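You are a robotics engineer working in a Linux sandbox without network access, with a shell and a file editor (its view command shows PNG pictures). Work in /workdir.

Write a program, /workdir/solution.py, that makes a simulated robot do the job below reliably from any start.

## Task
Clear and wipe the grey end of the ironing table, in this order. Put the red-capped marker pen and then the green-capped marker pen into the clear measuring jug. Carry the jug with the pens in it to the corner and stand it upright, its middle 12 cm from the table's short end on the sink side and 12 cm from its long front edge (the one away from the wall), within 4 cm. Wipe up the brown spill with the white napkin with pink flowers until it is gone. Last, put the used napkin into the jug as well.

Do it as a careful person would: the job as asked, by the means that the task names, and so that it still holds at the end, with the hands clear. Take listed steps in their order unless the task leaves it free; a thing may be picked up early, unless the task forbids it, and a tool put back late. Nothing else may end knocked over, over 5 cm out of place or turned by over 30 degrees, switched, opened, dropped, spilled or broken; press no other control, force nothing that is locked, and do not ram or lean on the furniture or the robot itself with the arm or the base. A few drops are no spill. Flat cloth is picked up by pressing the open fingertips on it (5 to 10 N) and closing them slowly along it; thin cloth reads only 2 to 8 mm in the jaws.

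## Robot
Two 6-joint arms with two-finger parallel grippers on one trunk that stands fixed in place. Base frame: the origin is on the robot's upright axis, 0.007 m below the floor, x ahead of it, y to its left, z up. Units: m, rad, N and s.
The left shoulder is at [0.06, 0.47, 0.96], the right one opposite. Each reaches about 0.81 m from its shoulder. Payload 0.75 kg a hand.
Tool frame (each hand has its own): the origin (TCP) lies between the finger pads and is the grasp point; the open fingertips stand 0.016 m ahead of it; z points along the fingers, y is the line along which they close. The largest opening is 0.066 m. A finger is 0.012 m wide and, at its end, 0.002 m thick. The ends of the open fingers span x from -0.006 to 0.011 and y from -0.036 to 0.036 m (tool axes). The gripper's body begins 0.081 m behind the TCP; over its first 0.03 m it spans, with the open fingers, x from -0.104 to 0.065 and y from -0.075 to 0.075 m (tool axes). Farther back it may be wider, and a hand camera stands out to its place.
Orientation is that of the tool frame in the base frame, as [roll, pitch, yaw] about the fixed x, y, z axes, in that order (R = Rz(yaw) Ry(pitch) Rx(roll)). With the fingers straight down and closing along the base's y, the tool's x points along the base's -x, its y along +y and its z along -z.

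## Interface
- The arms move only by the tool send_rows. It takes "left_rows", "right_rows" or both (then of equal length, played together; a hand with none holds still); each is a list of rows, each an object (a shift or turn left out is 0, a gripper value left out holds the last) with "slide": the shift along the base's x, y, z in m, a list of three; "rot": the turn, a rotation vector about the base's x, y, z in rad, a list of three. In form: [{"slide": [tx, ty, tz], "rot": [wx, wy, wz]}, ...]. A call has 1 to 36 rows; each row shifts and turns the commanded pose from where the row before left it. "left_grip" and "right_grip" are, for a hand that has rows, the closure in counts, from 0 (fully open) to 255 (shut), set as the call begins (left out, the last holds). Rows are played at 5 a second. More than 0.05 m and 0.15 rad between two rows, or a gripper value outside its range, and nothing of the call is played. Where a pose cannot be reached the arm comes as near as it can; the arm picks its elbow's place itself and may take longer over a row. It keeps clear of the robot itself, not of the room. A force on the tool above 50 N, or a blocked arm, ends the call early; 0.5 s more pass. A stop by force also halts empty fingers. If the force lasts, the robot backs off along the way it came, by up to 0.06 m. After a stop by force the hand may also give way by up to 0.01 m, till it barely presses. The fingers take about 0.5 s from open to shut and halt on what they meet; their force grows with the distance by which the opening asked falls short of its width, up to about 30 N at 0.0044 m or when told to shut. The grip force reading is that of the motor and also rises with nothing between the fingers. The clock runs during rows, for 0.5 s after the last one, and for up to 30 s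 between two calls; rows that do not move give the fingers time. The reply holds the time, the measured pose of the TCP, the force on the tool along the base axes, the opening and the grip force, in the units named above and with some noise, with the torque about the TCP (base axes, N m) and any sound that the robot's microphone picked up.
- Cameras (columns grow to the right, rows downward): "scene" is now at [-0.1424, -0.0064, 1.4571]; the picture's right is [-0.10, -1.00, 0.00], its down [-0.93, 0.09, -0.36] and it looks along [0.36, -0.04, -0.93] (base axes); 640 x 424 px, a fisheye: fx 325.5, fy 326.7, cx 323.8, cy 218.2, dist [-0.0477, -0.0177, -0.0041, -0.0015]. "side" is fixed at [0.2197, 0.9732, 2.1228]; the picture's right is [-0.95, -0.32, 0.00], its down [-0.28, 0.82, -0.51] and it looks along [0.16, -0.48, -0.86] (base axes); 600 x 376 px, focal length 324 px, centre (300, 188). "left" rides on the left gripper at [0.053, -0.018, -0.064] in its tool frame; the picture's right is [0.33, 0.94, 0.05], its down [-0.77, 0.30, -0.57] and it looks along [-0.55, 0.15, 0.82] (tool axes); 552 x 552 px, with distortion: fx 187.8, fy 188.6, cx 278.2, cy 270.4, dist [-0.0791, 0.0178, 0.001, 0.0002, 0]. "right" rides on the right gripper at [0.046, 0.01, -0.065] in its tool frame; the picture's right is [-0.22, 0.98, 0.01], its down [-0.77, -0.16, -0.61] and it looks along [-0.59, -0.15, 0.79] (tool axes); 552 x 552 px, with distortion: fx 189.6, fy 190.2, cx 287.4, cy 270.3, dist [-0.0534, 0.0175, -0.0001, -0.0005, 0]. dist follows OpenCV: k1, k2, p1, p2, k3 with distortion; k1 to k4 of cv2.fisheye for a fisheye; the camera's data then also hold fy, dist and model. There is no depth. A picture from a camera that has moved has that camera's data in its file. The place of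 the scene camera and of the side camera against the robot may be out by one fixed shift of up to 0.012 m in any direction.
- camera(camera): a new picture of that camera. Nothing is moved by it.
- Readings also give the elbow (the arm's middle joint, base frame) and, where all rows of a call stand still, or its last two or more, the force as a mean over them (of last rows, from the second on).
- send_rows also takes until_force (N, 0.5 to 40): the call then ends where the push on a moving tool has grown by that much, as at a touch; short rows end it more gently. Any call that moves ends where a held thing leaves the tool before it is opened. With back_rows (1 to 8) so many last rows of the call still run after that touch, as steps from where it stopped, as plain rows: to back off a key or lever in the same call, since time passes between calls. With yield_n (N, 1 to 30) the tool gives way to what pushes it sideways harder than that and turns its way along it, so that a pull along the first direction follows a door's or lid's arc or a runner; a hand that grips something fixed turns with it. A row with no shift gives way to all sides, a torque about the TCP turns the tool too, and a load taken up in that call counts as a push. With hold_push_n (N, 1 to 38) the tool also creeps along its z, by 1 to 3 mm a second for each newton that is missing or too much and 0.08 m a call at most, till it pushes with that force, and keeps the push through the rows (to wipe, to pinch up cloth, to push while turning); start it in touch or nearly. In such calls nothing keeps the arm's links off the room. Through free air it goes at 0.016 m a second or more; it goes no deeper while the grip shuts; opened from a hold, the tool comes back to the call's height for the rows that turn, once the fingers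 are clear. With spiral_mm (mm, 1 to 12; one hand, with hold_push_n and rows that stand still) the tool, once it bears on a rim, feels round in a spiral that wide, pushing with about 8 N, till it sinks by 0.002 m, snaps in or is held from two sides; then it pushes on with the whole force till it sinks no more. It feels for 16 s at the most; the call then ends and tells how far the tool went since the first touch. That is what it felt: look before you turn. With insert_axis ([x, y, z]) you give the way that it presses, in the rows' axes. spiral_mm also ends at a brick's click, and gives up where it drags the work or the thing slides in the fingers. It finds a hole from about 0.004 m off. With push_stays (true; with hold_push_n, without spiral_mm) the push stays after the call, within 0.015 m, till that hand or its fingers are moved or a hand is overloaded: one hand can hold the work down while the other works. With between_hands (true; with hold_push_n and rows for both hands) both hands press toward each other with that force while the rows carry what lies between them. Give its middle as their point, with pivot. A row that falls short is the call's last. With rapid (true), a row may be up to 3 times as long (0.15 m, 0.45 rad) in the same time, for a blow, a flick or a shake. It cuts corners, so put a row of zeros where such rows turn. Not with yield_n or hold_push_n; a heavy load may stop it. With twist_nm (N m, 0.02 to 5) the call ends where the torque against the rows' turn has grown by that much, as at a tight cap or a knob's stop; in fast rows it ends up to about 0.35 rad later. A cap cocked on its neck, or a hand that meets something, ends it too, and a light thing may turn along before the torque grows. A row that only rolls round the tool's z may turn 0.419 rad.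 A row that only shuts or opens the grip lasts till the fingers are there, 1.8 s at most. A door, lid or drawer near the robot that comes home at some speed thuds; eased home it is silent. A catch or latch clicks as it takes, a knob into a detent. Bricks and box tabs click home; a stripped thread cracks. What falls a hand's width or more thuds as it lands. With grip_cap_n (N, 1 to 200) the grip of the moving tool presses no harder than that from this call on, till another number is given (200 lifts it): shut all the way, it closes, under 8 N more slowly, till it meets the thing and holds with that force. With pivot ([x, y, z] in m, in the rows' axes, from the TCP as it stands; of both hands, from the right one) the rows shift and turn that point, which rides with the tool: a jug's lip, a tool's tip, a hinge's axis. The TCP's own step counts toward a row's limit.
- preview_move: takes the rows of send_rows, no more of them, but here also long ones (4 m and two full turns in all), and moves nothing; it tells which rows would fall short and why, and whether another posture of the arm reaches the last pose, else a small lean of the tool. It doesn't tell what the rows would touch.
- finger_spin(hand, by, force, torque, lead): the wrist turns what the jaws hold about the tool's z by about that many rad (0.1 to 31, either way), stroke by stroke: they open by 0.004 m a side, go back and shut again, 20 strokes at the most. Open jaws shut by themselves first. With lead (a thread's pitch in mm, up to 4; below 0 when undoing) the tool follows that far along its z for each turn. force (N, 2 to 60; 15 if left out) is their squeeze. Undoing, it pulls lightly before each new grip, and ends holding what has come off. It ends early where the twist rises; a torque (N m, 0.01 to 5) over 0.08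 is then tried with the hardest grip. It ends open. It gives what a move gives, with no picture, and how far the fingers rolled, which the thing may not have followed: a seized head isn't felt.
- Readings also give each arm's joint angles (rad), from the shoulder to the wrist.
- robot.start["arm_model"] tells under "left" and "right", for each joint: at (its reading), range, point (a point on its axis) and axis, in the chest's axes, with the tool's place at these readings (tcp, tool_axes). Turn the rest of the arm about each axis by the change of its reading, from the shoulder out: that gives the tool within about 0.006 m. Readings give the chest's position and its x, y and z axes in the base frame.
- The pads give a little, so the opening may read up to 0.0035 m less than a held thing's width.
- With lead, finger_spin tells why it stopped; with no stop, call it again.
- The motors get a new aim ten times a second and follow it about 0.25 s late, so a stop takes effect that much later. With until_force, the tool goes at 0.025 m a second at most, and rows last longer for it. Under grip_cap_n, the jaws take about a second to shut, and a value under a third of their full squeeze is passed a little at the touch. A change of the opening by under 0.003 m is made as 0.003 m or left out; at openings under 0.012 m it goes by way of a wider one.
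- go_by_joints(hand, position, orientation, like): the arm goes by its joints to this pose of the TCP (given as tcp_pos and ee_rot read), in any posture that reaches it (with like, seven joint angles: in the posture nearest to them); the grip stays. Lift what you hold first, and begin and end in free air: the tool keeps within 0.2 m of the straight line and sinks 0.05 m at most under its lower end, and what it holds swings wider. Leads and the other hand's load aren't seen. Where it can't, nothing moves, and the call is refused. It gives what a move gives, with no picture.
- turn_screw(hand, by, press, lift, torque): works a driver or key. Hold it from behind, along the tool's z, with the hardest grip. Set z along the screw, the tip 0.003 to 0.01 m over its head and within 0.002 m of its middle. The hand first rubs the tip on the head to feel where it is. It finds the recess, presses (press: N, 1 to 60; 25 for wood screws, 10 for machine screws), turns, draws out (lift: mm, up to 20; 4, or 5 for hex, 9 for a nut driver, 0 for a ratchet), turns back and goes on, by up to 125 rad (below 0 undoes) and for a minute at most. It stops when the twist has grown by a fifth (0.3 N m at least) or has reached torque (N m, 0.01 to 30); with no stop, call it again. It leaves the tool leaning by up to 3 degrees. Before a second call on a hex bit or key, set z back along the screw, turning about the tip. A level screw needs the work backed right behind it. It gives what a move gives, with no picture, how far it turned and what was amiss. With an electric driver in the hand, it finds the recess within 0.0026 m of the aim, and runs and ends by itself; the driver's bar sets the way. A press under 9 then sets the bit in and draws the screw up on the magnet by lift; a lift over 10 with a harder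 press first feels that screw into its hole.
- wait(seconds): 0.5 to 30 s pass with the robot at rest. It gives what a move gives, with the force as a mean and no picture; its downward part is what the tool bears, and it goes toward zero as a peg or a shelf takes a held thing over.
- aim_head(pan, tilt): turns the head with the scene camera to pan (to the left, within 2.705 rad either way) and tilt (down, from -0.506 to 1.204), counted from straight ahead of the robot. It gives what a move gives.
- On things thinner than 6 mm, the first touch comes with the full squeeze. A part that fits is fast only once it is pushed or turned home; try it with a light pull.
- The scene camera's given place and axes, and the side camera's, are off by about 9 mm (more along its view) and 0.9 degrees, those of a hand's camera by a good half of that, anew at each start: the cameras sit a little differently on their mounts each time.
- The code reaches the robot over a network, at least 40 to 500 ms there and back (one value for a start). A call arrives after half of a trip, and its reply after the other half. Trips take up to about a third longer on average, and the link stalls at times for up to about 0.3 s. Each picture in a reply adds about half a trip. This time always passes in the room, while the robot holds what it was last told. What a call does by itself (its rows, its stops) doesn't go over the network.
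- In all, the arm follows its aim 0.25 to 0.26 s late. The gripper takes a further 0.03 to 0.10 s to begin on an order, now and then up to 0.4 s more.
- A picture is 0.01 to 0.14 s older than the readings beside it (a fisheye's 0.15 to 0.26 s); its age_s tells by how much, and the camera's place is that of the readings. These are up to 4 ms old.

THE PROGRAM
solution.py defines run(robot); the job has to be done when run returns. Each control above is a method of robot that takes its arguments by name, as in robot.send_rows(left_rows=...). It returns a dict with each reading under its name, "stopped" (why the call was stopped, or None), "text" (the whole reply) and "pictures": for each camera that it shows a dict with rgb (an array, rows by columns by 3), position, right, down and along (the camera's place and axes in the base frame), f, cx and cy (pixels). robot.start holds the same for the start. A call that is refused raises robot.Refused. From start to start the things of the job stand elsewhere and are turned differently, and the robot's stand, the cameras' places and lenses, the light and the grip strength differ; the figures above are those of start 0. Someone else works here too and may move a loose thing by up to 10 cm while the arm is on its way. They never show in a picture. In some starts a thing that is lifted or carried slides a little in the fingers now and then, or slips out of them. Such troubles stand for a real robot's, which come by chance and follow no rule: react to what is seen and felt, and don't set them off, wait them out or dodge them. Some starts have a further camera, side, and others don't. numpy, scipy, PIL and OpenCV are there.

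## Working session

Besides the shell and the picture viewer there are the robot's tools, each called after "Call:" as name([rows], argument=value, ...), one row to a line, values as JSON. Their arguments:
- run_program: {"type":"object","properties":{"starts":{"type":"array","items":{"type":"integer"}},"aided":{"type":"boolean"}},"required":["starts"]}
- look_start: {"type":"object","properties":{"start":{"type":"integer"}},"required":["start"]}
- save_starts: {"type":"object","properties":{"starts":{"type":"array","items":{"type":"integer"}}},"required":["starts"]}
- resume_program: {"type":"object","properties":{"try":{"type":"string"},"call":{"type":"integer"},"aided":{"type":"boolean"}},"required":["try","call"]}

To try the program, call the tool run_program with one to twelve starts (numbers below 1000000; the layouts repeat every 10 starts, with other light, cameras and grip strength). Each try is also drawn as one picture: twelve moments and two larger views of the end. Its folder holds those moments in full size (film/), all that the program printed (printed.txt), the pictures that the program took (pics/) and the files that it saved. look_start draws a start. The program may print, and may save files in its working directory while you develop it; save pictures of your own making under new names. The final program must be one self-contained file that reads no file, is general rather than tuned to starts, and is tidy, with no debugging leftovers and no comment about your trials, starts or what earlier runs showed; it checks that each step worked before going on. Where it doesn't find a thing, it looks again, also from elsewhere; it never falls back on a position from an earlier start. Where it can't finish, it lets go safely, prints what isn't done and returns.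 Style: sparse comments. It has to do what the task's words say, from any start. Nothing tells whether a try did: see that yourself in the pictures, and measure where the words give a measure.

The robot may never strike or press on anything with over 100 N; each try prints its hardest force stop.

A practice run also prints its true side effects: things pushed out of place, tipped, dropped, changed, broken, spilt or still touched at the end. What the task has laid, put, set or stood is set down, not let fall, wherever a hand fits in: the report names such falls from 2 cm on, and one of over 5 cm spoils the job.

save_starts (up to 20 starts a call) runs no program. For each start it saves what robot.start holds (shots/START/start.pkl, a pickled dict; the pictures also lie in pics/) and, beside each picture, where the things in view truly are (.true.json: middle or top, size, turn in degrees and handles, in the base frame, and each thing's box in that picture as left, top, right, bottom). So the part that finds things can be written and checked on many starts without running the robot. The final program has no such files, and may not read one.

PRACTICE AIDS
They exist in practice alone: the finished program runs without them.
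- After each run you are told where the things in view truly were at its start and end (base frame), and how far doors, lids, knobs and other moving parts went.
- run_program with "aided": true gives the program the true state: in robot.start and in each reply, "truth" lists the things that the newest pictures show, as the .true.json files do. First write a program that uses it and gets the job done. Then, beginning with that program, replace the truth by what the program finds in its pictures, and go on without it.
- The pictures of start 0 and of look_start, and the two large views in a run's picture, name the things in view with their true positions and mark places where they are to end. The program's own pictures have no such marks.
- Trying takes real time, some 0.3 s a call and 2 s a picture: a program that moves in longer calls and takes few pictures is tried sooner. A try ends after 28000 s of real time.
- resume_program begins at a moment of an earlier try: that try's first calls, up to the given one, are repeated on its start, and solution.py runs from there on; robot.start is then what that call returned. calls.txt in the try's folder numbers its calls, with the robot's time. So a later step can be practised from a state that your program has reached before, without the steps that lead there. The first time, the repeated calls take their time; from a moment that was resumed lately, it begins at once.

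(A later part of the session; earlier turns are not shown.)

View /workdir/dev/last029.png

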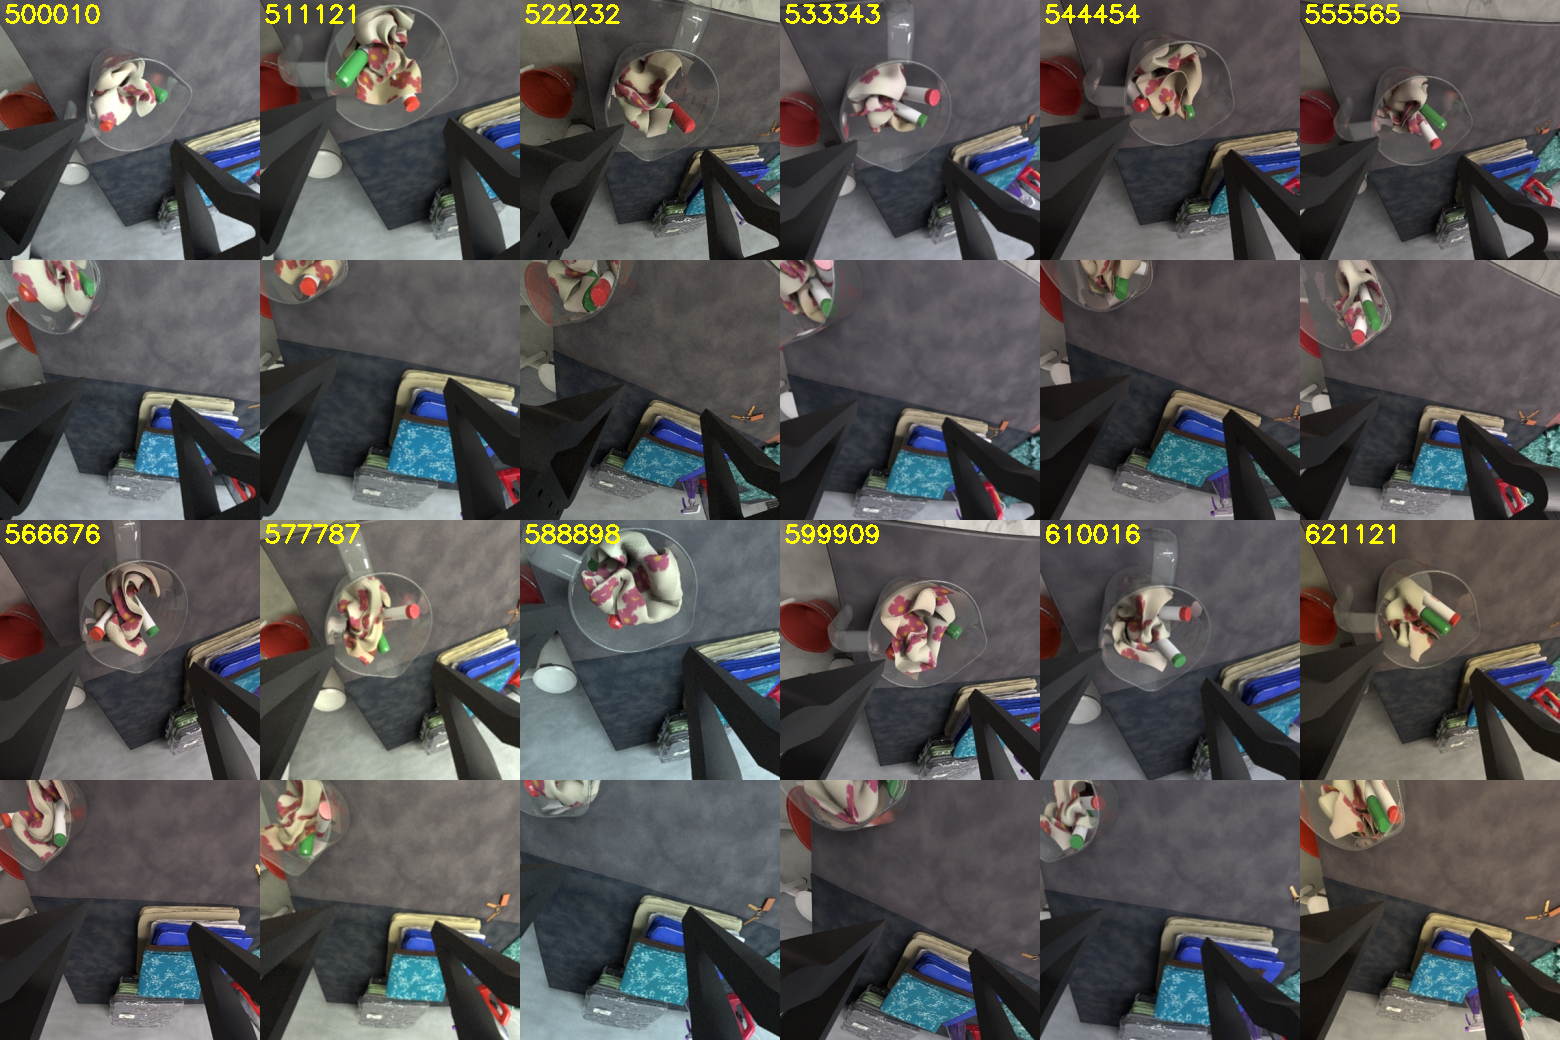

